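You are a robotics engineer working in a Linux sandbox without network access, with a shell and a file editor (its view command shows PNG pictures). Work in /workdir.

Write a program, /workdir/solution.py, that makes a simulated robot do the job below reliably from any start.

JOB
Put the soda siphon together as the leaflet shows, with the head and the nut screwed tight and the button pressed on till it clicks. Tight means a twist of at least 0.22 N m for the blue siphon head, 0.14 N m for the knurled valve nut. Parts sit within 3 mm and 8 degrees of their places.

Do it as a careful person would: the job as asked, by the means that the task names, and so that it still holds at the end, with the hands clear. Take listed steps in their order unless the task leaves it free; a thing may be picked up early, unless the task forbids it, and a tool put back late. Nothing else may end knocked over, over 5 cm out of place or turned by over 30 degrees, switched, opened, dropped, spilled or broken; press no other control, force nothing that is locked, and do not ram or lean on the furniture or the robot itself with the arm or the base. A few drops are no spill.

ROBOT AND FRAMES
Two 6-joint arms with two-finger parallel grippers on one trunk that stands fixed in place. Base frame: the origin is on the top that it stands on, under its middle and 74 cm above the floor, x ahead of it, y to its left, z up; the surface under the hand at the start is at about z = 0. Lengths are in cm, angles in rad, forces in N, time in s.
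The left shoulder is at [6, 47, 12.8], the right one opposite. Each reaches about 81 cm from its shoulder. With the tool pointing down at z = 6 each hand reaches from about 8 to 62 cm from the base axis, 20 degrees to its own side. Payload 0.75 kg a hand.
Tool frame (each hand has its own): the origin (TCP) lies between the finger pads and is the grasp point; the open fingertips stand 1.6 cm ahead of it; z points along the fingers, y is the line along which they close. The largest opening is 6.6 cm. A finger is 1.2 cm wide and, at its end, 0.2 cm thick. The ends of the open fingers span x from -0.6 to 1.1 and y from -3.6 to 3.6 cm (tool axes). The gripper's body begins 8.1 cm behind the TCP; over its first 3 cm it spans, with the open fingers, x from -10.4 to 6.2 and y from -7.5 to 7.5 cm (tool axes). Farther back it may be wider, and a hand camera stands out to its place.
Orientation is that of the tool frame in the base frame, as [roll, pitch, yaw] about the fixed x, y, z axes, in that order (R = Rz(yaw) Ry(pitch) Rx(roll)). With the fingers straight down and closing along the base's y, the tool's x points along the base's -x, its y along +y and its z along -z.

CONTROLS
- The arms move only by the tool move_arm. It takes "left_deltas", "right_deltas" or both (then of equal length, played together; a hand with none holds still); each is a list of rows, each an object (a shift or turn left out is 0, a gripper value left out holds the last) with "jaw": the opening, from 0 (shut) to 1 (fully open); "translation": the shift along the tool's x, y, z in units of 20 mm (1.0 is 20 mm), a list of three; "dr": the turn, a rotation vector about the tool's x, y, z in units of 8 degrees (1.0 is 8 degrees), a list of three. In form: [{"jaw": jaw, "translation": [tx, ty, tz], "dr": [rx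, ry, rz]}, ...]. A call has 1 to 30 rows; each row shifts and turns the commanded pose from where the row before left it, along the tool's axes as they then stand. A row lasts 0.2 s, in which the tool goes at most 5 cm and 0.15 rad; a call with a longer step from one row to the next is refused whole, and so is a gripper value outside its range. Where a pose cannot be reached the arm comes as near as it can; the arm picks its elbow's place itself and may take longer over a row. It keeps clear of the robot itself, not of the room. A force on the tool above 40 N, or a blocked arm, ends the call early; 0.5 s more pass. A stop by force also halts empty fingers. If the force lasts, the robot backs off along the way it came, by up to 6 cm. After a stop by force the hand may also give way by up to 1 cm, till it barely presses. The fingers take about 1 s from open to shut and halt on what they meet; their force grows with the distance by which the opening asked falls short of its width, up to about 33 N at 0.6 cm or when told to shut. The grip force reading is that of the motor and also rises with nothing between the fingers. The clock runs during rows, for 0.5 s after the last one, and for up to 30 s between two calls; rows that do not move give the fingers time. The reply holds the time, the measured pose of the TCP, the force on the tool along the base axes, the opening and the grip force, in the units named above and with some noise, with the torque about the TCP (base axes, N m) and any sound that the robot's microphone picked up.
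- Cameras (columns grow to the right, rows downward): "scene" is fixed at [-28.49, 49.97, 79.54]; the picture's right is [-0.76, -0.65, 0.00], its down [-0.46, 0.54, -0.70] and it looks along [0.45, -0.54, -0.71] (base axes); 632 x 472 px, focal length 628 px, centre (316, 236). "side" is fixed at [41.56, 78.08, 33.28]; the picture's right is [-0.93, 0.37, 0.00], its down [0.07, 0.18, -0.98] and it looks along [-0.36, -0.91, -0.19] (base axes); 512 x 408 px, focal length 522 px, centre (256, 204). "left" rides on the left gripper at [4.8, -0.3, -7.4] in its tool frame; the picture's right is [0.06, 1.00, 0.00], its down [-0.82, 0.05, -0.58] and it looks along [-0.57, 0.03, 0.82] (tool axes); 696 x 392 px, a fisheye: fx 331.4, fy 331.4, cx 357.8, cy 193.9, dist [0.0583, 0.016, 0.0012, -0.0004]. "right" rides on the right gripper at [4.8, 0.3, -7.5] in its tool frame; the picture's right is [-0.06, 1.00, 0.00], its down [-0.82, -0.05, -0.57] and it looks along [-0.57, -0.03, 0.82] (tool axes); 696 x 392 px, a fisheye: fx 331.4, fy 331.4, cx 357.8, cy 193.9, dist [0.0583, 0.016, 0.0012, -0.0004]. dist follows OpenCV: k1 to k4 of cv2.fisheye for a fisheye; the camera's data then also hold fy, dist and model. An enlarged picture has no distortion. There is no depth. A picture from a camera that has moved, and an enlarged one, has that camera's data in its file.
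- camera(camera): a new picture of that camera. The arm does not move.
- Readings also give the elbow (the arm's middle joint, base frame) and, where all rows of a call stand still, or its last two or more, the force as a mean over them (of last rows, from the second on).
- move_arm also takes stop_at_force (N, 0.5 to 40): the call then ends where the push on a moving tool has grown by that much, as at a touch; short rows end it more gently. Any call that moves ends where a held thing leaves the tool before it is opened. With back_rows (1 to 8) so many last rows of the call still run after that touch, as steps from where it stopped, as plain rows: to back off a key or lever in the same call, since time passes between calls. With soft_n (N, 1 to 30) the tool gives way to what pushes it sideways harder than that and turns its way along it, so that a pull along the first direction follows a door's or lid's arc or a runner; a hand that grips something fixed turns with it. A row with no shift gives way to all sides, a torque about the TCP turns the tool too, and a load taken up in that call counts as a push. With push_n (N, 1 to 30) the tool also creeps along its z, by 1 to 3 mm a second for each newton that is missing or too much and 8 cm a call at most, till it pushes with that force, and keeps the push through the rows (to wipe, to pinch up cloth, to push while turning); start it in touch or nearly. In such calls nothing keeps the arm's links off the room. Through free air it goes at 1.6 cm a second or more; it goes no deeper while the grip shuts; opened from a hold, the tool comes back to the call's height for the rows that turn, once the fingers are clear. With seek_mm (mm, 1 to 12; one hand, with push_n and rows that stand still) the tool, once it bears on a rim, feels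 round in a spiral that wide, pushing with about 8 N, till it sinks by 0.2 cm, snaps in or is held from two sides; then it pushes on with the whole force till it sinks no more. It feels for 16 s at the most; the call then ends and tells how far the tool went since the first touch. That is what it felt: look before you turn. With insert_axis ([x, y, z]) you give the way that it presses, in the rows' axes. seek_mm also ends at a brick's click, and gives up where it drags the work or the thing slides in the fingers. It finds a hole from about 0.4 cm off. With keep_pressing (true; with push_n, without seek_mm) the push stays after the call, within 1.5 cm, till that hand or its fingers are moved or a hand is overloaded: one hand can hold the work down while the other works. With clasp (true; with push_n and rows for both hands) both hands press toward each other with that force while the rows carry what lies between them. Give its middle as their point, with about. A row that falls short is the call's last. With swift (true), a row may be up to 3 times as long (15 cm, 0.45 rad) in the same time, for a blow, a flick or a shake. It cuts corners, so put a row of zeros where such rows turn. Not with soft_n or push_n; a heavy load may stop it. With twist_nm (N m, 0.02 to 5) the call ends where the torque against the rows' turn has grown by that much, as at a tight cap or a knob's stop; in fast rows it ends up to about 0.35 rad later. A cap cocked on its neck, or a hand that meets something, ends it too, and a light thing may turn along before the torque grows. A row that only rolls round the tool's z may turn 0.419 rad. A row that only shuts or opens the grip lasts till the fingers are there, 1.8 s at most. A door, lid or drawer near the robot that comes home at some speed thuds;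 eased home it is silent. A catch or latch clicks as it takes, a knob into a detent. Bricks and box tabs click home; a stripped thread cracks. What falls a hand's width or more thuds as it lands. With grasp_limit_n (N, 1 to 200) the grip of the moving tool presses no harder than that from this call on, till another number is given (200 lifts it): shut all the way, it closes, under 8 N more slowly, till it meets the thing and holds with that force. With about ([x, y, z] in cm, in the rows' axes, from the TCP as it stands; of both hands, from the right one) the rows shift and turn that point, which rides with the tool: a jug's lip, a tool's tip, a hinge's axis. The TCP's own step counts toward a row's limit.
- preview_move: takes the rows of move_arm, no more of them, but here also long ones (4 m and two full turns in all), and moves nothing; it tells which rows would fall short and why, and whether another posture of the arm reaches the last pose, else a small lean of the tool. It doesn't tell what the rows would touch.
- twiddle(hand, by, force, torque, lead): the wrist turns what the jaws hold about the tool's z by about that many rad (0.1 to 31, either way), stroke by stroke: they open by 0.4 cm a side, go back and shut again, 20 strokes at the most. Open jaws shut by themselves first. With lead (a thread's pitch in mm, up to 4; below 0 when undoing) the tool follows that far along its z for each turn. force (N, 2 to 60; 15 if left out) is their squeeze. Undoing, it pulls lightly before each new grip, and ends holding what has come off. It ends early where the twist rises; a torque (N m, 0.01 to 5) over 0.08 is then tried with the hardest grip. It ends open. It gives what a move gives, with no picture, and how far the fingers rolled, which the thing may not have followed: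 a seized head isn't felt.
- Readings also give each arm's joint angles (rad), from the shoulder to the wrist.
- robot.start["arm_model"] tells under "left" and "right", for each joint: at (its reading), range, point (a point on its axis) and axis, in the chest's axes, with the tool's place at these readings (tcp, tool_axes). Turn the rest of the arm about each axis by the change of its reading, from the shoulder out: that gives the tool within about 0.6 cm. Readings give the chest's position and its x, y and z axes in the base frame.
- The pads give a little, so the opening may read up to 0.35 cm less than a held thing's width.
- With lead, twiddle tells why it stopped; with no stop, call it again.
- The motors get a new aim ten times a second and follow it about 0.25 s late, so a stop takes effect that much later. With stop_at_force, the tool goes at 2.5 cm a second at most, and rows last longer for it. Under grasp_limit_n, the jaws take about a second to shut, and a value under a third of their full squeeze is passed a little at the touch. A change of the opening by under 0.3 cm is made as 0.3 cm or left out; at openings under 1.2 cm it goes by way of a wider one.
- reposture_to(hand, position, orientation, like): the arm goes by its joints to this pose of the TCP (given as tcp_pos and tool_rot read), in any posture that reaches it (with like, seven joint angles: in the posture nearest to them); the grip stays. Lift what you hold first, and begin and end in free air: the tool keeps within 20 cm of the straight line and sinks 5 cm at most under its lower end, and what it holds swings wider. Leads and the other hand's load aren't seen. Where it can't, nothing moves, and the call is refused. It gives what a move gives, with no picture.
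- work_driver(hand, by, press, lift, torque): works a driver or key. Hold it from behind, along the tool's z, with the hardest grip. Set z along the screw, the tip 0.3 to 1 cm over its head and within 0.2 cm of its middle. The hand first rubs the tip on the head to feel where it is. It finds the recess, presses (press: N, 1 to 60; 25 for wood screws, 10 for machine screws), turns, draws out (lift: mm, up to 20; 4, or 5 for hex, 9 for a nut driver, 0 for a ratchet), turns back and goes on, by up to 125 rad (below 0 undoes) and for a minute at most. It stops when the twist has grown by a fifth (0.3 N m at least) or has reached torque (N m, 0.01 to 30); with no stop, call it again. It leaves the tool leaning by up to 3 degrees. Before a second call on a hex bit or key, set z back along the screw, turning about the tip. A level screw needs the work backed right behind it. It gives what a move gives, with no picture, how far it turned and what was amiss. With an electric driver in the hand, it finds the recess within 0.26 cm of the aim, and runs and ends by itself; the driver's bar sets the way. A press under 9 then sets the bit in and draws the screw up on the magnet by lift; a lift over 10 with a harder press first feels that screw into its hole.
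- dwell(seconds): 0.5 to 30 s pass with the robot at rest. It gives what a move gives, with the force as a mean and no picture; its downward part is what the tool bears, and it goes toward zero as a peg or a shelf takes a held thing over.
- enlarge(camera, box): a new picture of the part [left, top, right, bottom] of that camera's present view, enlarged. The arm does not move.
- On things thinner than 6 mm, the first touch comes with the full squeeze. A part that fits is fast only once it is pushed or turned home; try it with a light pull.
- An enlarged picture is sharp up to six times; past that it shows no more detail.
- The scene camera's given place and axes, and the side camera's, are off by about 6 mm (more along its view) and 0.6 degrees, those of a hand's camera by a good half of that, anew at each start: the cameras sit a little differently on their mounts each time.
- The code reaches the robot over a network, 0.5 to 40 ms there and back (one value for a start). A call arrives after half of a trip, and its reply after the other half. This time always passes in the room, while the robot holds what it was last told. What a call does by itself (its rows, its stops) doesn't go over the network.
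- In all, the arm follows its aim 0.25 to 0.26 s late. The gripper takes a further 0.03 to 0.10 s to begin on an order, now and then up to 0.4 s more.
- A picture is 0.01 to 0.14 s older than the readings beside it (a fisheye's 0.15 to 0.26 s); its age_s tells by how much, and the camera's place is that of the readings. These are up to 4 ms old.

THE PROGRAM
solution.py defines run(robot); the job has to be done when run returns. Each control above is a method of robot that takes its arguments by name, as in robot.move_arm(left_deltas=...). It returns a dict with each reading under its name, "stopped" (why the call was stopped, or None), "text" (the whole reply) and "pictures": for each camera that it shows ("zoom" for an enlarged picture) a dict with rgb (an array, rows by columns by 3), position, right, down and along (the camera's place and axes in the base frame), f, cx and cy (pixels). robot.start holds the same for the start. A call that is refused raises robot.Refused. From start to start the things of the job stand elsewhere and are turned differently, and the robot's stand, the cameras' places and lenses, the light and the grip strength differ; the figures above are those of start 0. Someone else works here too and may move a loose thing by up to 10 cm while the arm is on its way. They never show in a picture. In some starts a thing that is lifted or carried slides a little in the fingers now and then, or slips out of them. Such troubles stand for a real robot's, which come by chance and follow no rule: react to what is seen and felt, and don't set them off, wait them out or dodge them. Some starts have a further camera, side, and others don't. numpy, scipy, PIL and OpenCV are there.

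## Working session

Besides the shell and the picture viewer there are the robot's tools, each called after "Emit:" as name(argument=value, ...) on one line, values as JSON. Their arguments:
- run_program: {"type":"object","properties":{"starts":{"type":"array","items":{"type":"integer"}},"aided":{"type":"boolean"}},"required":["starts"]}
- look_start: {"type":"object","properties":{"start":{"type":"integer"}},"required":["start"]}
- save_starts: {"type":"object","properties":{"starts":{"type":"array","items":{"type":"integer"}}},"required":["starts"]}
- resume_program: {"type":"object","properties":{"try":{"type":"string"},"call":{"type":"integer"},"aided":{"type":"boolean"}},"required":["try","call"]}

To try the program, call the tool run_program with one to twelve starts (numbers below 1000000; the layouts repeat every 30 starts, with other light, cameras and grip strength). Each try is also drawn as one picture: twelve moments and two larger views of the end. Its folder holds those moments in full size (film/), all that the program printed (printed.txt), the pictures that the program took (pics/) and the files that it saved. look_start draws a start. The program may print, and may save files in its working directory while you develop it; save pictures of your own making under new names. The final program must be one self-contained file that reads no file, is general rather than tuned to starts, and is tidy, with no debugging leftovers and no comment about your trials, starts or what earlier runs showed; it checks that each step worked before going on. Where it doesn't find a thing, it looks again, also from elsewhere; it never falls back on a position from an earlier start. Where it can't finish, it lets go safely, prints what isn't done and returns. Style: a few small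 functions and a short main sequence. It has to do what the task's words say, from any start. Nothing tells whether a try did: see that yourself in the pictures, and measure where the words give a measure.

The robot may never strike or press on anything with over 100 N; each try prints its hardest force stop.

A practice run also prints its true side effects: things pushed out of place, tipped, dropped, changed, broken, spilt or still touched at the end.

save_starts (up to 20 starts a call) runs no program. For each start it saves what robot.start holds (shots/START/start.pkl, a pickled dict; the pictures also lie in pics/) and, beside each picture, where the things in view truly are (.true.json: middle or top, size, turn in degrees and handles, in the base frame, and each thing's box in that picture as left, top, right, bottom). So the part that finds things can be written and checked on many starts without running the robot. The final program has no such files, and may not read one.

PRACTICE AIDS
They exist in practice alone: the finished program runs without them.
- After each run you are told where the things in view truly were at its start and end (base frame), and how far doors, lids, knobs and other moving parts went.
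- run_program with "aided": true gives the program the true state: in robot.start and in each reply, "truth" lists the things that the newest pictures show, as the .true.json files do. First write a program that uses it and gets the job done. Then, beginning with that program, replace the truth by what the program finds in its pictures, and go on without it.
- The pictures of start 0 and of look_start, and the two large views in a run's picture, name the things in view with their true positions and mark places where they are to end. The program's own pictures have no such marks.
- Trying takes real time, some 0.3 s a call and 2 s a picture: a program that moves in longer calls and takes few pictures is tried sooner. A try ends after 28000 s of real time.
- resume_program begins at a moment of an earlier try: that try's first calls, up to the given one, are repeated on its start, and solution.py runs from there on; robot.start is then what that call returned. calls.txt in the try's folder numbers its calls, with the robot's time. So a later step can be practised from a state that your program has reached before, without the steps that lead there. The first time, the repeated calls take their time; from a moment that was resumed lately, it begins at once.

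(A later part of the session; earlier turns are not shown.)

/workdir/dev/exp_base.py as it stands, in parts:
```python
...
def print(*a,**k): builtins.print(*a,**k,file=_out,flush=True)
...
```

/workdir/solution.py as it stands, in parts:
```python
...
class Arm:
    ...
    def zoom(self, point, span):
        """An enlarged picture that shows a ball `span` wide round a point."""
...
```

Emit:
run_program(starts=[137,138,139,140,141,142,143,144,145,146,147,148])

```text
start 137: the program ran to its end; ended at 985 s after 598 calls; force stops 0; side effects: none; picture: runs/051_start137/film.png
truly, at the start (base frame, cm): steel siphon bottle middle [13.3, 4.7, 8.8], turned 42.0 degrees; dip tube middle [21.0, 22.2, 9.2], turned -90.0 degrees; red neck seal middle [0.8, 25.8, 0.5], turned -36.0 degrees; brass valve pin middle [21.0, 15.8, 6.4], turned -90.0 degrees; blue siphon head middle [31.8, -6.0, 1.6], turned 19.0 degrees; knurled valve nut middle [5.6, -7.2, 0.9], turned 128.0 degrees; red thumb button middle [18.9, -20.4, 0.8], turned 117.0 degrees; leaflet middle [49.0, -18.1, 13.3], turned -88.0 degrees
truly, at the end (base frame, cm): steel siphon bottle middle [6.1, 18.2, 8.8], turned -50.0 degrees; dip tube middle [6.1, 18.3, 10.3], turned -170.0 degrees; red neck seal middle [6.2, 18.3, 18.3], turned 25.0 degrees; brass valve pin middle [6.1, 18.3, 22.5], turned 142.0 degrees; blue siphon head middle [7.6, 17.3, 19.3], turned -33.0 degrees; knurled valve nut middle [6.1, 18.2, 22.3], turned -58.0 degrees; red thumb button middle [6.1, 18.3, 24.7], turned 156.0 degrees; leaflet middle [49.0, -18.1, 13.3], turned -88.0 degrees
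The siphon is put together.

start 138: the program ran to its end; ended at 961 s after 587 calls; force stops 0; side effects: none; picture: runs/051_start138/film.png
truly, at the start (base frame, cm): steel siphon bottle middle [15.3, -34.1, 8.8], turned -105.0 degrees; dip tube middle [4.0, -27.2, 9.2], turned 90.0 degrees; red neck seal middle [10.4, 6.4, 0.5], turned -7.0 degrees; brass valve pin middle [4.0, -20.8, 6.4], turned 90.0 degrees; blue siphon head middle [22.3, 23.2, 1.6], turned 24.0 degrees; knurled valve nut middle [24.5, -8.5, 0.9], turned 59.0 degrees; red thumb button middle [12.1, 27.0, 0.8], turned -118.0 degrees
truly, at the end (base frame, cm): steel siphon bottle middle [23.7, -29.3, 8.8], turned 164.0 degrees; dip tube middle [23.8, -29.3, 10.3], turned -27.0 degrees; red neck seal middle [23.8, -29.3, 18.3], turned -82.0 degrees; brass valve pin middle [23.7, -29.3, 22.5], turned 23.0 degrees; blue siphon head middle [24.7, -30.7, 19.3], turned -54.0 degrees; knurled valve nut middle [23.7, -29.3, 22.3], turned 138.0 degrees; red thumb button middle [23.7, -29.3, 24.7], turned -69.0 degrees
the right arm was stopped: stopped in row 5 (right hand): the held thing left the tool; the commanded pose is now the measured one
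The siphon is put together.

start 139: the program ran to its end; ended at 1059 s after 633 calls; force stops 0; side effects: none; picture: runs/051_start139/film.png
truly, at the start (base frame, cm): steel siphon bottle middle [18.6, 4.4, 8.8], turned -73.0 degrees; dip tube middle [16.0, 27.2, 9.2], turned -90.0 degrees; red neck seal middle [8.5, 4.4, 0.5], turned 105.0 degrees; brass valve pin middle [16.0, 20.8, 6.4], turned -90.0 degrees; blue siphon head middle [18.7, -13.6, 1.6], turned -100.0 degrees; knurled valve nut middle [-1.6, -32.1, 0.9], turned -132.0 degrees; red thumb button middle [4.3, -7.2, 0.8], turned 97.0 degrees; leaflet middle [41.7, 1.7, 13.3], turned -87.0 degrees
truly, at the end (base frame, cm): steel siphon bottle middle [2.2, 21.6, 8.8], turned 177.0 degrees; dip tube middle [2.3, 21.6, 10.3], turned 169.0 degrees; red neck seal middle [2.4, 21.7, 18.3], turned -123.0 degrees; brass valve pin middle [2.2, 21.6, 22.5], turned 170.0 degrees; blue siphon head middle [2.3, 19.8, 19.3], turned -88.0 degrees; knurled valve nut middle [2.2, 21.6, 22.3], turned 44.0 degrees; red thumb button middle [2.2, 21.6, 24.7], turned 50.0 degrees; leaflet middle [41.7, 1.7, 13.3], turned -87.0 degrees
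The siphon is put together.

start 140: the program ran to its end; ended at 971 s after 585 calls; force stops 0; side effects: none; picture: runs/051_start140/film.png
truly, at the start (base frame, cm): steel siphon bottle middle [15.8, 12.2, 8.8], turned 111.0 degrees; dip tube middle [16.0, 32.2, 9.2], turned -90.0 degrees; red neck seal middle [0.1, 25.1, 0.5], turned 79.0 degrees; brass valve pin middle [16.0, 25.8, 6.4], turned -90.0 degrees; blue siphon head middle [15.8, -7.7, 1.6], turned -91.0 degrees; knurled valve nut middle [27.2, 7.8, 0.9], turned -137.0 degrees; red thumb button middle [8.6, -20.5, 0.8], turned 118.0 degrees; leaflet middle [43.2, 5.2, 13.3], turned -87.0 degrees
truly, at the end (base frame, cm): steel siphon bottle middle [4.5, 17.3, 8.8], turned 22.0 degrees; dip tube middle [4.6, 17.3, 10.3], turned -175.0 degrees; red neck seal middle [4.5, 17.3, 18.3], turned 142.0 degrees; brass valve pin middle [4.5, 17.3, 22.5], turned 143.0 degrees; blue siphon head middle [6.3, 17.1, 19.3], turned -6.0 degrees; knurled valve nut middle [4.5, 17.3, 22.3], turned 15.0 degrees; red thumb button middle [4.5, 17.3, 24.7], turned 55.0 degrees; leaflet middle [43.2, 5.2, 13.3], turned -87.0 degrees
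The siphon is put together.

start 141: the program ran to its end; ended at 918 s after 566 calls; force stops 0; side effects: none; picture: runs/051_start141/film.png
truly, at the start (base frame, cm): steel siphon bottle middle [0.7, 27.3, 8.8], turned 58.0 degrees; dip tube middle [16.0, 32.2, 9.2], turned -90.0 degrees; red neck seal middle [24.8, 2.3, 0.5], turned 12.0 degrees; brass valve pin middle [16.0, 25.8, 6.4], turned -90.0 degrees; blue siphon head middle [15.1, -13.8, 1.6], turned 97.0 degrees; knurled valve nut middle [23.1, 9.0, 0.9], turned 78.0 degrees; red thumb button middle [7.3, -7.4, 0.8], turned -132.0 degrees; leaflet middle [44.8, 17.2, 13.3], turned -89.0 degrees
truly, at the end (base frame, cm): steel siphon bottle middle [1.9, 21.6, 8.8], turned -28.0 degrees; dip tube middle [2.0, 21.6, 10.3], turned 148.0 degrees; red neck seal middle [2.0, 21.6, 18.3], turned -114.0 degrees; brass valve pin middle [1.9, 21.6, 22.5], turned 148.0 degrees; blue siphon head middle [2.6, 20.0, 19.3], turned -70.0 degrees; knurled valve nut middle [1.9, 21.6, 22.3], turned 171.0 degrees; red thumb button middle [1.9, 21.6, 24.7], turned -159.0 degrees; leaflet middle [44.8, 17.2, 13.3], turned -89.0 degrees
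The siphon is put together.

start 142: the program ran to its end; ended at 1063 s after 639 calls; force stops 0; side effects: none; picture: runs/051_start142/film.png
truly, at the start (base frame, cm): steel siphon bottle middle [2.8, 27.5, 8.8], turned -67.0 degrees; dip tube middle [4.0, -27.2, 9.2], turned 90.0 degrees; red neck seal middle [25.5, 1.4, 0.5], turned 152.0 degrees; brass valve pin middle [4.0, -20.8, 6.4], turned 90.0 degrees; blue siphon head middle [11.9, 10.7, 1.6], turned -149.0 degrees; knurled valve nut middle [17.8, 38.1, 0.9], turned 13.0 degrees; red thumb button middle [20.7, 18.8, 0.8], turned 9.0 degrees
truly, at the end (base frame, cm): steel siphon bottle middle [22.3, -21.7, 8.8], turned 138.0 degrees; dip tube middle [22.3, -21.7, 10.3], turned -11.0 degrees; red neck seal middle [22.4, -21.7, 18.3], turned 65.0 degrees; brass valve pin middle [22.3, -21.7, 22.5], turned 31.0 degrees; blue siphon head middle [23.9, -22.5, 19.3], turned -25.0 degrees; knurled valve nut middle [22.3, -21.7, 22.3], turned 30.0 degrees; red thumb button middle [22.3, -21.7, 24.7], turned 27.0 degrees
The siphon is put together.

start 143: the program ran to its end; ended at 919 s after 545 calls; force stops 0; side effects: none; picture: runs/051_start143/film.png
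truly, at the start (base frame, cm): steel siphon bottle middle [20.8, -16.0, 8.8], turned -142.0 degrees; dip tube middle [21.0, 32.2, 9.2], turned -90.0 degrees; red neck seal middle [31.8, 20.5, 0.5], turned 54.0 degrees; brass valve pin middle [21.0, 25.8, 6.4], turned -90.0 degrees; blue siphon head middle [2.1, -31.5, 1.6], turned -117.0 degrees; knurled valve nut middle [22.3, 3.0, 0.9], turned -141.0 degrees; red thumb button middle [11.4, -6.1, 0.8], turned 163.0 degrees; leaflet middle [46.8, 12.4, 13.3], turned -89.0 degrees
truly, at the end (base frame, cm): steel siphon bottle middle [9.2, 14.9, 8.8], turned 128.0 degrees; dip tube middle [9.2, 14.9, 10.3], turned -160.0 degrees; red neck seal middle [9.3, 15.0, 18.3], turned 114.0 degrees; blue siphon head middle [11.0, 15.1, 19.3], turned 7.0 degrees; knurled valve nut middle [9.2, 14.9, 22.3], turned -38.0 degrees; red thumb button middle [9.3, 14.9, 24.7], turned -159.0 degrees; leaflet middle [46.8, 12.4, 13.3], turned -89.0 degrees
The siphon is put together.

start 144: the program ran to its end; ended at 910 s after 557 calls; force stops 0; side effects: none; picture: runs/051_start144/film.png
truly, at the start (base frame, cm): steel siphon bottle middle [13.4, 14.6, 8.8], turned 127.0 degrees; dip tube middle [21.0, 32.2, 9.2], turned -90.0 degrees; red neck seal middle [24.5, 15.1, 0.5], turned -39.0 degrees; brass valve pin middle [21.0, 25.8, 6.4], turned -90.0 degrees; blue siphon head middle [10.8, -17.0, 1.6], turned -72.0 degrees; knurled valve nut middle [19.3, -6.0, 0.9], turned -78.0 degrees; red thumb button middle [24.4, 2.0, 0.8], turned 141.0 degrees; leaflet middle [47.3, 14.2, 13.3], turned -93.0 degrees
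truly, at the end (base frame, cm): steel siphon bottle middle [7.5, 19.4, 8.8], turned 89.0 degrees; dip tube middle [7.5, 19.3, 10.3], turned -141.0 degrees; red neck seal middle [7.5, 19.3, 18.3], turned 19.0 degrees; brass valve pin middle [7.5, 19.4, 22.5], turned 176.0 degrees; blue siphon head middle [9.2, 19.8, 19.3], turned 14.0 degrees; knurled valve nut middle [7.5, 19.4, 22.3], turned 51.0 degrees; red thumb button middle [7.5, 19.4, 24.7], turned 146.0 degrees; leaflet middle [47.3, 14.2, 13.3], turned -93.0 degrees
the seal is no longer where it was
The siphon is put together.

start 145: the program ran to its end; ended at 973 s after 603 calls; force stops 0; side effects: none; picture: runs/051_start145/film.png
truly, at the start (base frame, cm): steel siphon bottle middle [29.3, 31.5, 8.8], turned -5.0 degrees; dip tube middle [21.0, 32.2, 9.2], turned -90.0 degrees; red neck seal middle [5.8, 30.8, 0.5], turned -61.0 degrees; brass valve pin middle [21.0, 25.8, 6.4], turned -90.0 degrees; blue siphon head middle [22.2, 7.0, 1.6], turned -113.0 degrees; knurled valve nut middle [7.7, 8.5, 0.9], turned -4.0 degrees; red thumb button middle [11.1, -2.2, 0.8], turned 62.0 degrees
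truly, at the end (base frame, cm): steel siphon bottle middle [1.2, 20.0, 8.8], turned -155.0 degrees; dip tube middle [1.2, 20.0, 10.3], turned 149.0 degrees; red neck seal middle [1.3, 20.0, 18.3], turned 71.0 degrees; brass valve pin middle [1.1, 20.0, 22.5], turned -152.0 degrees; blue siphon head middle [2.1, 18.5, 19.3], turned -58.0 degrees; knurled valve nut middle [1.2, 20.0, 22.3], turned 57.0 degrees; red thumb button middle [1.1, 20.0, 24.7], turned 32.0 degrees
The siphon is put together.

start 146: the program ran to its end; ended at 1006 s after 609 calls; force stops 0; side effects: none; picture: runs/051_start146/film.png
truly, at the start (base frame, cm): steel siphon bottle middle [7.3, 24.6, 8.8], turned -90.0 degrees; dip tube middle [21.0, 22.2, 9.2], turned -90.0 degrees; red neck seal middle [23.1, 3.9, 0.5], turned -39.0 degrees; brass valve pin middle [21.0, 15.8, 6.4], turned -90.0 degrees; blue siphon head middle [8.9, -32.7, 1.6], turned -92.0 degrees; knurled valve nut middle [11.7, 8.4, 0.9], turned -72.0 degrees; red thumb button middle [8.5, -13.3, 0.8], turned 82.0 degrees; leaflet middle [45.1, -16.2, 13.3], turned -79.0 degrees
truly, at the end (base frame, cm): steel siphon bottle middle [2.1, 19.6, 8.8], turned -161.0 degrees; dip tube middle [2.0, 19.6, 10.3], turned -172.0 degrees; red neck seal middle [2.1, 19.6, 18.3], turned -126.0 degrees; blue siphon head middle [3.2, 18.3, 19.3], turned -51.0 degrees; knurled valve nut middle [2.1, 19.6, 22.3], turned 0.0 degrees; red thumb button middle [2.1, 19.6, 24.7], turned 18.0 degrees; leaflet middle [45.1, -16.2, 13.3], turned -79.0 degrees
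The siphon is put together.

start 147: the program ran to its end; ended at 1052 s after 627 calls; force stops 0; side effects: none; picture: runs/051_start147/film.png
truly, at the start (base frame, cm): steel siphon bottle middle [31.8, -33.9, 8.8], turned -171.0 degrees; dip tube middle [21.0, 22.2, 9.2], turned -90.0 degrees; red neck seal middle [3.9, 22.5, 0.5], turned 14.0 degrees; brass valve pin middle [21.0, 15.8, 6.4], turned -90.0 degrees; blue siphon head middle [20.1, -7.3, 1.6], turned -175.0 degrees; knurled valve nut middle [7.5, -9.2, 0.9], turned -69.0 degrees; red thumb button middle [19.7, -20.8, 0.8], turned -177.0 degrees
truly, at the end (base frame, cm): steel siphon bottle middle [5.2, 14.7, 8.8], turned -153.0 degrees; dip tube middle [5.2, 14.6, 10.3], turned -140.0 degrees; red neck seal middle [5.2, 14.6, 18.3], turned -175.0 degrees; brass valve pin middle [5.2, 14.7, 22.5], turned -148.0 degrees; blue siphon head middle [7.0, 14.7, 19.3], turned 1.0 degrees; knurled valve nut middle [5.2, 14.7, 22.3], turned -45.0 degrees; red thumb button middle [5.2, 14.7, 24.7], turned -180.0 degrees; leaflet middle [47.9, -3.7, 13.3], turned -94.0 degrees
The siphon is put together.

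start 148: the program ran to its end; ended at 1087 s after 654 calls; force stops 0; side effects: none; picture: runs/051_start148/film.png
truly, at the start (base frame, cm): steel siphon bottle middle [1.0, -15.4, 8.8], turned 158.0 degrees; dip tube middle [21.0, 32.2, 9.2], turned -90.0 degrees; red neck seal middle [10.5, 12.7, 0.5], turned -107.0 degrees; brass valve pin middle [21.0, 25.8, 6.4], turned -90.0 degrees; blue siphon head middle [27.2, 4.2, 1.6], turned 55.0 degrees; knurled valve nut middle [12.1, -8.4, 0.9], turned 156.0 degrees; red thumb button middle [18.0, -7.0, 0.8], turned 110.0 degrees
truly, at the end (base frame, cm): steel siphon bottle middle [1.6, 23.2, 8.8], turned -86.0 degrees; dip tube middle [1.5, 23.2, 10.3], turned 54.0 degrees; red neck seal middle [1.5, 23.2, 18.3], turned -134.0 degrees; brass valve pin middle [1.6, 23.1, 22.5], turned -161.0 degrees; blue siphon head middle [2.6, 21.7, 19.3], turned -53.0 degrees; knurled valve nut middle [1.6, 23.2, 22.3], turned -168.0 degrees; red thumb button middle [1.6, 23.1, 24.7], turned 111.0 degrees; leaflet middle [48.4, 4.7, 13.3], turned -84.0 degrees
the bottle is no longer where it was
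the seal is cocked
The siphon is put together.
```

```bash
cd /workdir; cmp solution.py final_v6.py && echo same; cmp solution.py runs/051_start148/solution.py && echo same_as_run; ls runs/051_start148/film; python3 - <<'EOF'
import glob,cv2,numpy as np,os
tiles=[]
for n in range(137,149):
    fs=sorted(glob.glob(f'/workdir/runs/051_start{n}/pics/*zoom.png'),key=lambda f:int(os.path.basename(f).split('_')[0]))
    e=sorted(glob.glob(f'/workdir/runs/051_start{n}/film/*'))[-1]
    im=cv2.resize(cv2.imread(e),(480,360)); cv2.putText(im,str(n),(5,25),0,0.9,(0,255,255),2); tiles.append(im)
cv2.imwrite('/workdir/v/ends.png',np.vstack([np.hstack(tiles[i:i+4]) for i in (0,4,8)]))
EOF
```

```text
same
same_as_run
00_0s.png
01_37s.png
02_77s.png
03_130s.png
04_207s.png
05_286s.png
06_357s.png
07_495s.png
08_678s.png
09_834s.png
10_979s.png
11_1087s.png
```

View /workdir/v/ends.png

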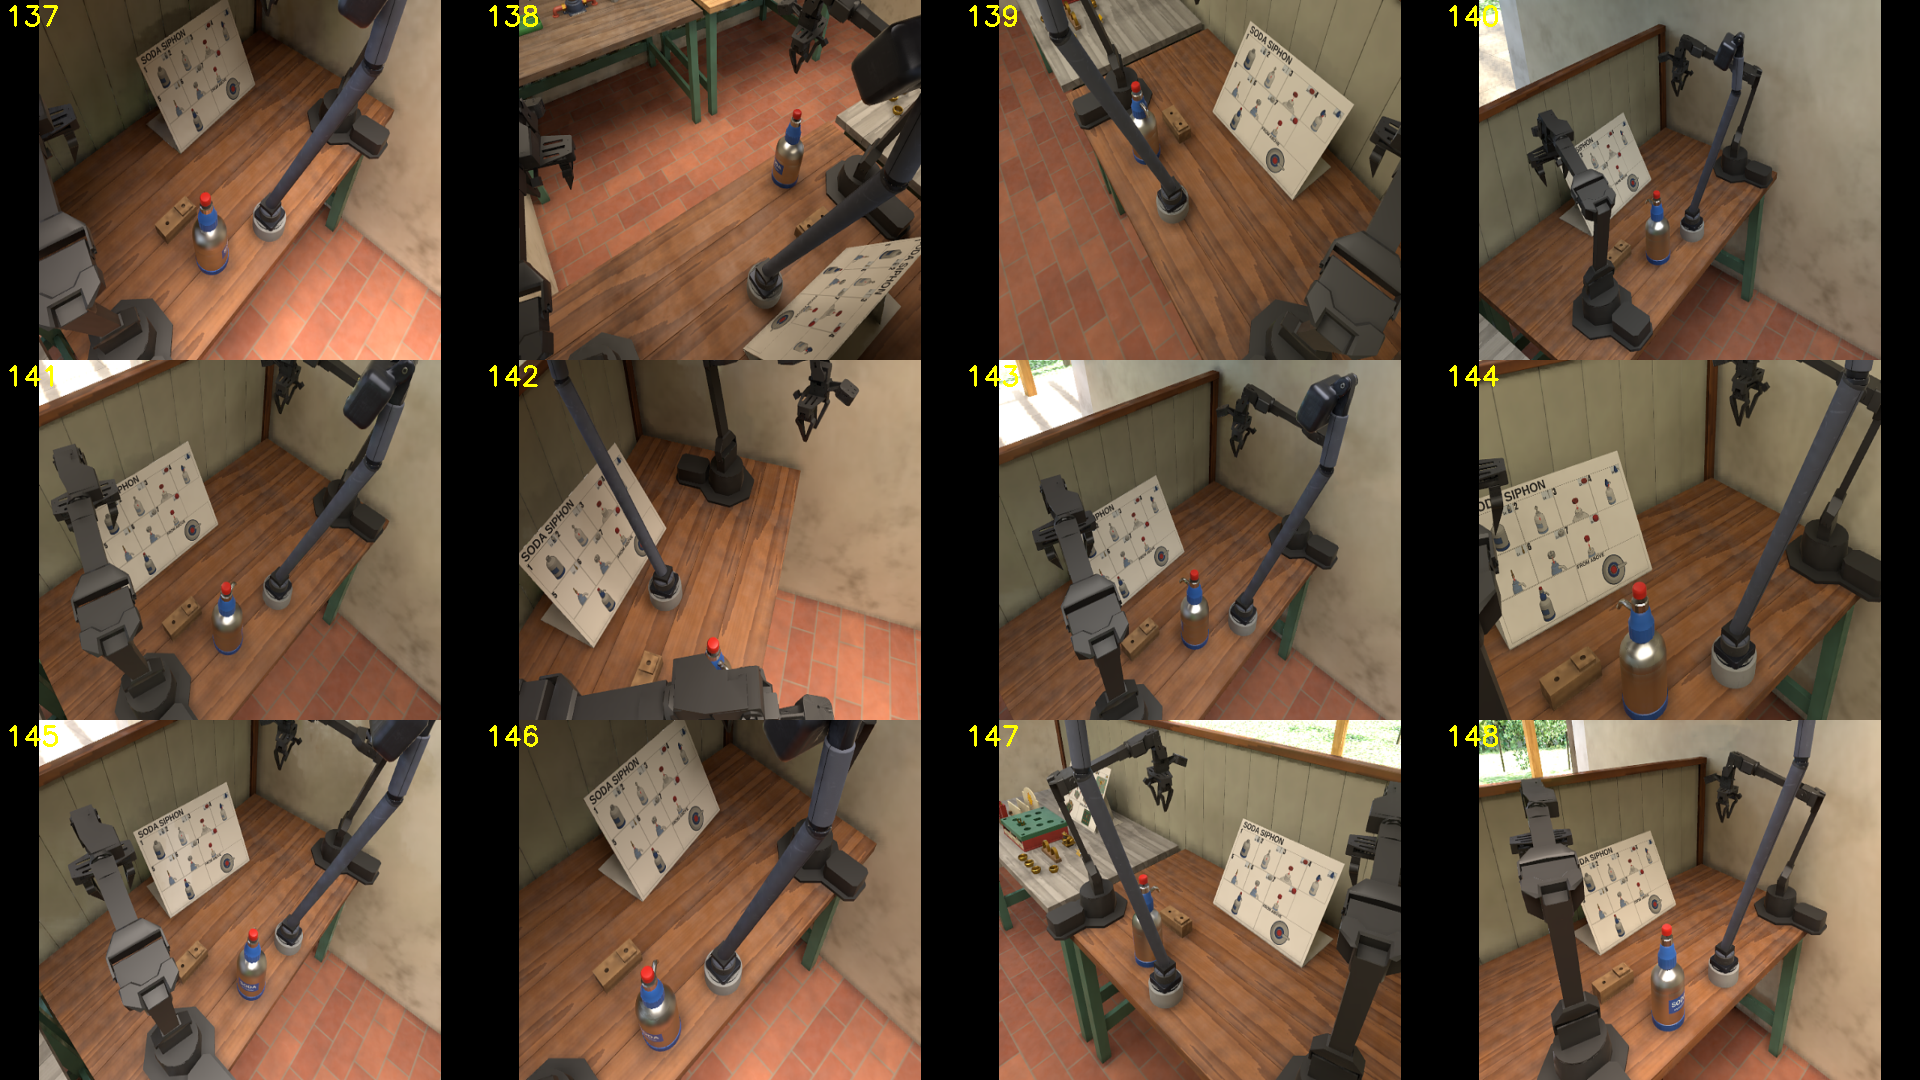

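```bash
cd /workdir; grep -nE "#" solution.py | grep -v "# ------" | cut -c1-170; grep -n -i -E "trial|layout|earlier|debug|start [0-9]|run [0-9]" solution.py | cut -c1-150; grep -n "print(" solution.py; grep -c snap runs/051_start1*/calls.txt; tail -5 runs/051_start148/calls.txt | cut -c1-250
```

```text
167:STIFFNESS = np.array([43.0, 265.0, 227.0, 10.0, 37.0, 10.4])  # of the joints, N m / rad
168:FIRMNESS = 22.0  # of a hand that presses down, N / cm
177:        self.mount = np.zeros(6)  # the camera's shift and turn on its mount, tool axes
178:        self.way = np.zeros(6)  # which way each joint last went
179:        self.held = None  # the part in the hand, in the tool's frame
180:        self.source = None  # where that part was taken from, and how the tool was turned there
181:        self.load = 0.0  # the downward force on the hand
182:        self.squeeze = 200  # the most that the fingers may press with
183:        self.wall = 57.0  # how far out to its side there is room
187:        self.aim = self.q  # what the motors are told
611:SPOUT = np.array([(2.6, 4.4), (3.8, 4.4), (4.6, 3.7), (5.3, 2.5)])  # its middle line: radius, height on the head
810:# For each part, the colours seen at points round its foot: (toward the camera, sideways, up).
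827:# The fallen bottle's looks, round its middle: (toward its neck, sideways, up).
831:GLARE = 248  # from this value on, a picture's red is cut off and tells nothing
905:                         [(-2.7, -4.0, -8.1), (2.7, 4.0, -6.0)]])  # tool frame, with the fingers shut
911:HAND_SPREAD = np.outer(np.arange(len(HAND_BOXES)) < len(FINGER_BOXES), [0, 0.5, 0])  # for each cm of opening
1043:PADS = np.array([0.0, 0.0, 1.0])  # where a part is gripped, tool frame
1046:IN_BLOCK = {"tube": 0.4, "pin": BLOCK_TOP}  # heights at which these stand in their block
1048:         "button": (1.57, 1.3)}  # tilt, and height of the underside's middle
1061:        self.spout = None  # the way it points, once the head is on
1062:        self.rise = 0.0  # how much higher than it should be the main hand feels the stack
1063:        self.slack = 0.0  # by how much the things are taken to be larger
1064:        self.misses = []  # the last grips that came to nothing: side, place, tool's axes
1304:    dip = 0.6 * np.cos(lean) + max(0.85 * np.sin(lean), -0.6 * np.sin(lean))  # of the fingertips below that point
1366:    if arm.jaws(0) > GRIP_WIDTH[part.name] + 0.45:  # fingertips that rub on the table are held back
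1396:    if toppled(part):  # the light grip has let it swing
1641:SIGHT_OFFSETS = {"tube": (0.0, 1.5), "head": (2.9, 3.0), "pin": (1.8, 2.5)}  # how far short of and above the stack
1642:LEANING_OFFSETS = {"tube": (-7.0, 1.5), "pin": (3.5, 2.0)}  # the same for a part that was picked up lying
1643:ENTERED = {"tube": 1.85, "seal": 18.5, "head": 17.2, "pin": 20.55, "nut": 22.25, "button": 24.8}  # once lower than this
1644:RESTS = dict(SEATS, seal=18.5, head=16.9, nut=21.87, button=24.0)  # before a part is screwed or pressed home
1645:THREADS = {"head": (0.3, 0.22), "nut": (0.15, 0.14)}  # pitch, and twist in N m
1647:           "nut": (1.7, 1.4, (6,)), "button": (1.65, 0.8, (14, 20, 25, 29))}  # height of the face, opening, forces
786:    trials = np.vstack([np.zeros(len(freedom)), 1.3 * random.standard_normal((4000, len(freedom)))])
789:        at = np.round((uv + np.tensordot(trials, motion, 1) - 0.5) / 2).astype(int)
791:        score = score.mean(axis=1) / maps.std() - 0.03 * np.sum(trials ** 2, axis=1)
793:        for x in trials[np.argsort(-score)[:400]]:
797:        trials = np.vstack([best] + [b + random.standard_normal((3000 // len(best), len(b))) @ scatter.T for b in best])
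1071:        trial = copy.copy(self)
1072:        trial.parts = {name: part for name, part in self.parts.items() if name != without}
1073:        trial.slack += slack
1074:        return trial
1473:    trial = bench.imagined()
1474:    stack = trial.parts["bottle"] = Part("bottle", part.p, layers=part.layers)
1475:    for name in [name for name in SEATS if name in trial.parts][1:]:
1476:        if not accessible(trial, trial.parts[name]) and accessible(trial.imagined(without="bottle"), trial.parts[name]):
1478:        stack.layers[trial.parts.pop(name).name] = SEATS[name]
1486:        trial = bench.imagined(slack=slack)
1487:        if ready(trial, part) or rightable and takeable(trial, part, bench.arms, holds(part)[:2]):
1520:    trial = copy.copy(arm)
1521:    trial.held, trial.goal = held, inverse(arm.side, *start)
1523:    return route(trial, p + lift(held.moved(R, p)), R, bench.balls(without=held.name), 14) is not None
1938:            print(trouble)
1951:            print(trouble)
1961:        print(trouble)
1963:    print("Not done: " + ", ".join(undone) if undone else "The siphon is put together.")
runs/051_start137/calls.txt:0
runs/051_start138/calls.txt:0
runs/051_start139/calls.txt:0
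runs/051_start140/calls.txt:0
runs/051_start141/calls.txt:0
runs/051_start142/calls.txt:0
runs/051_start143/calls.txt:0
runs/051_start144/calls.txt:0
runs/051_start145/calls.txt:0
runs/051_start146/calls.txt:0
runs/051_start147/calls.txt:0
runs/051_start148/calls.txt:0
650 1078.6 s move_arm
651 1079.3 s move_arm
652 1081.1 s move_arm
653 1083.0 s move_arm
654 1087.4 s move_arm
```

```bash
cd /workdir; for n in 138 144 148; do echo == $n; grep -vE "move_arm$|camera$|enlarge$|reposture_to$" runs/051_start$n/calls.txt | head; done; python3 - <<'EOF'
import glob,cv2,numpy as np,os
for n,lo,hi in ((138,0,40),(144,0,40),(148,0,48)):
    fs=sorted(glob.glob(f'/workdir/runs/051_start{n}/pics/*zoom.png'),key=lambda f:int(os.path.basename(f).split('_')[0]))
    print(n,len(fs))
    if n==138: fs=fs[:72]
    else: fs=fs[:36]
    tiles=[]
    for f in fs:
        im=cv2.resize(cv2.imread(f),(150,150),interpolation=cv2.INTER_AREA); cv2.putText(im,os.path.basename(f).split('_')[0],(3,14),0,0.5,(0,255,255),1); tiles.append(im)
    while len(tiles)%12: tiles.append(np.zeros_like(tiles[0]))
    cv2.imwrite(f'/workdir/v/z{n}.png',np.vstack([np.hstack(tiles[i:i+12]) for i in range(0,len(tiles),12)]))
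cv2.imwrite('/workdir/v/zb.png',np.vstack([cv2.imread('/workdir/v/z144.png'),cv2.imread('/workdir/v/z148.png')]))
EOF
```

```text
== 138
== 144
== 148
138 61
144 60
148 70
```

View /workdir/v/z138.png

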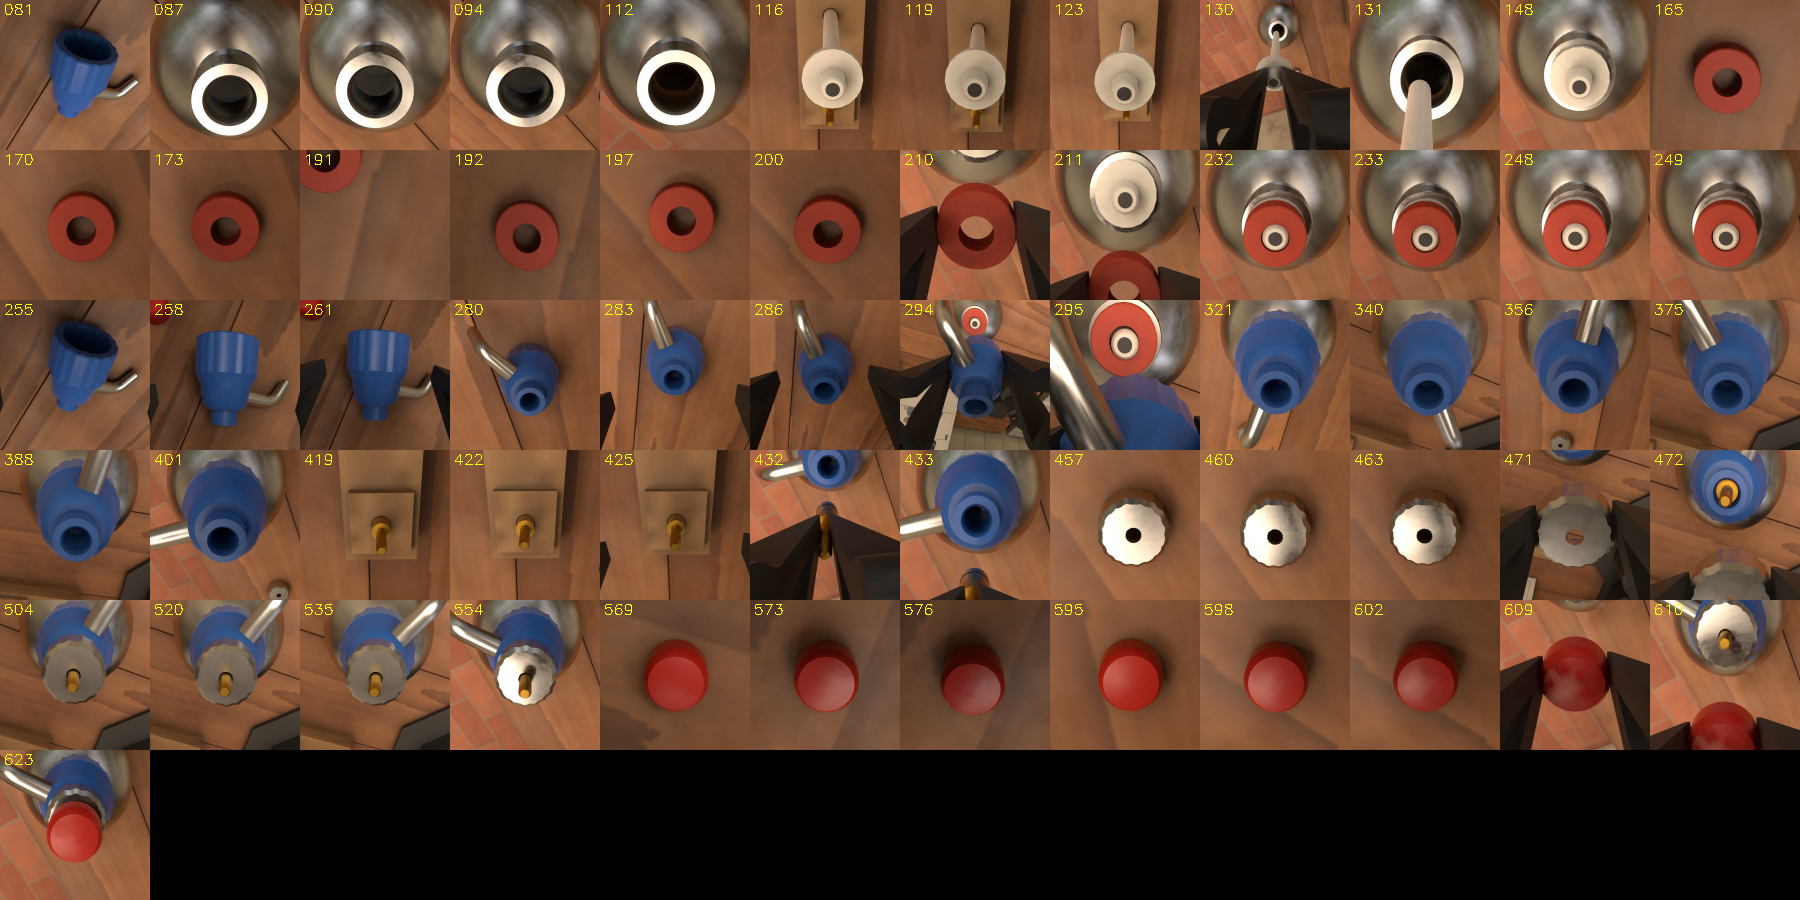

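View /workdir/v/zb.png

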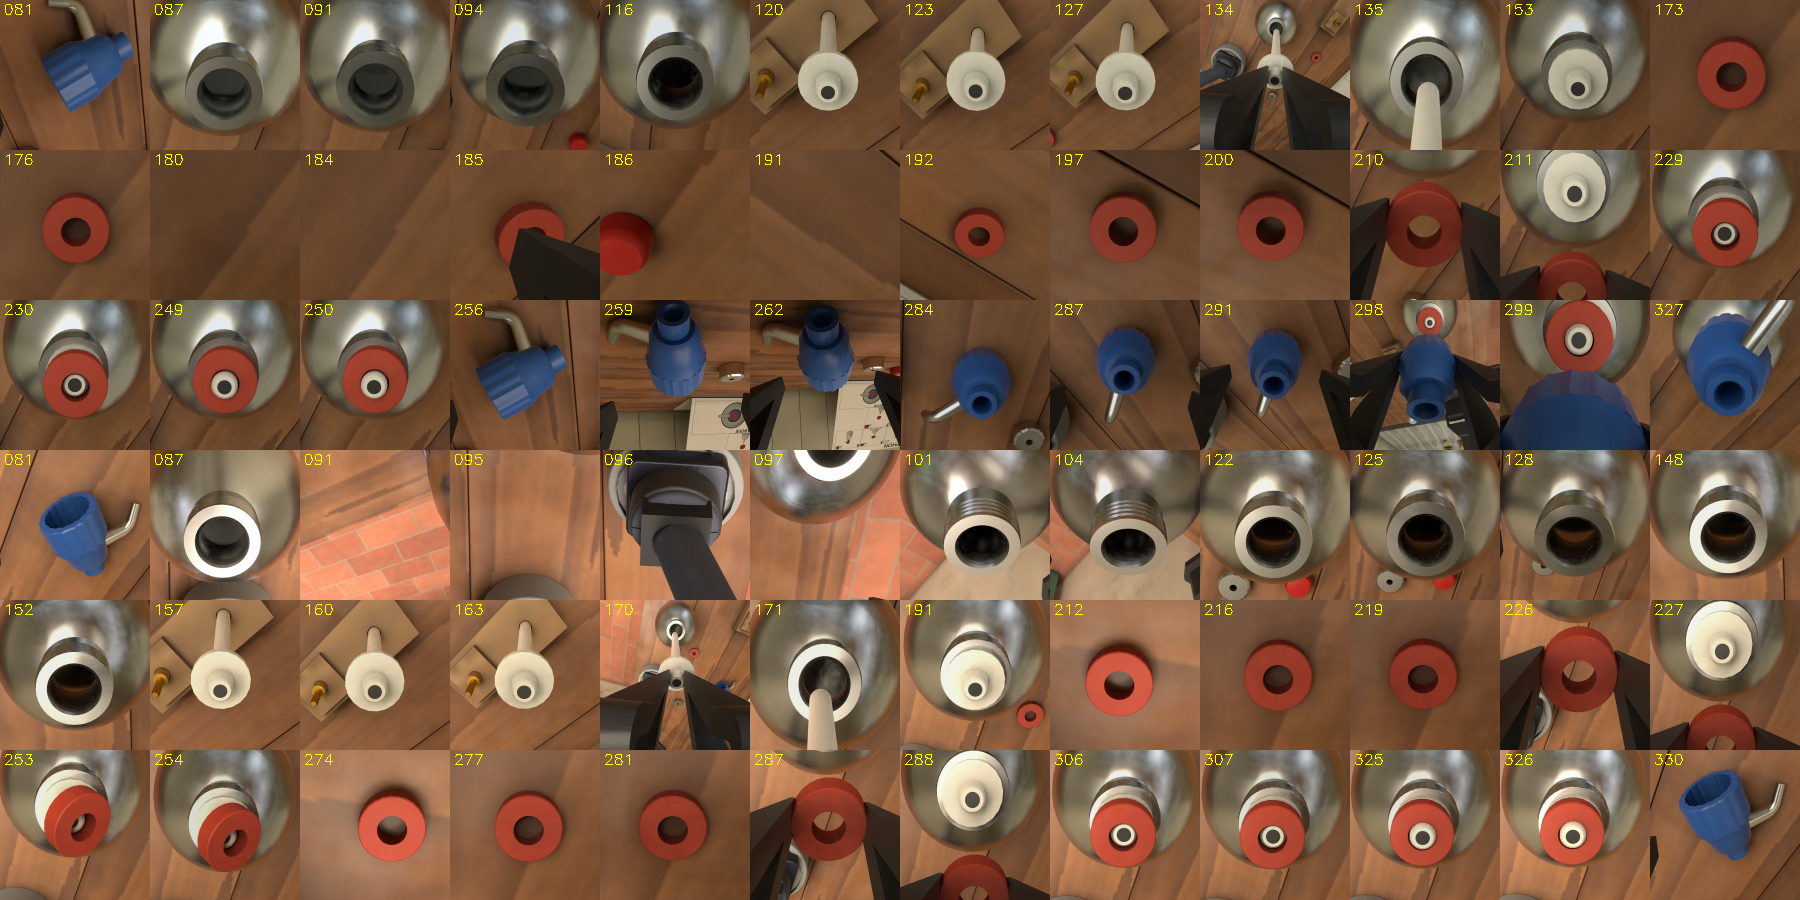

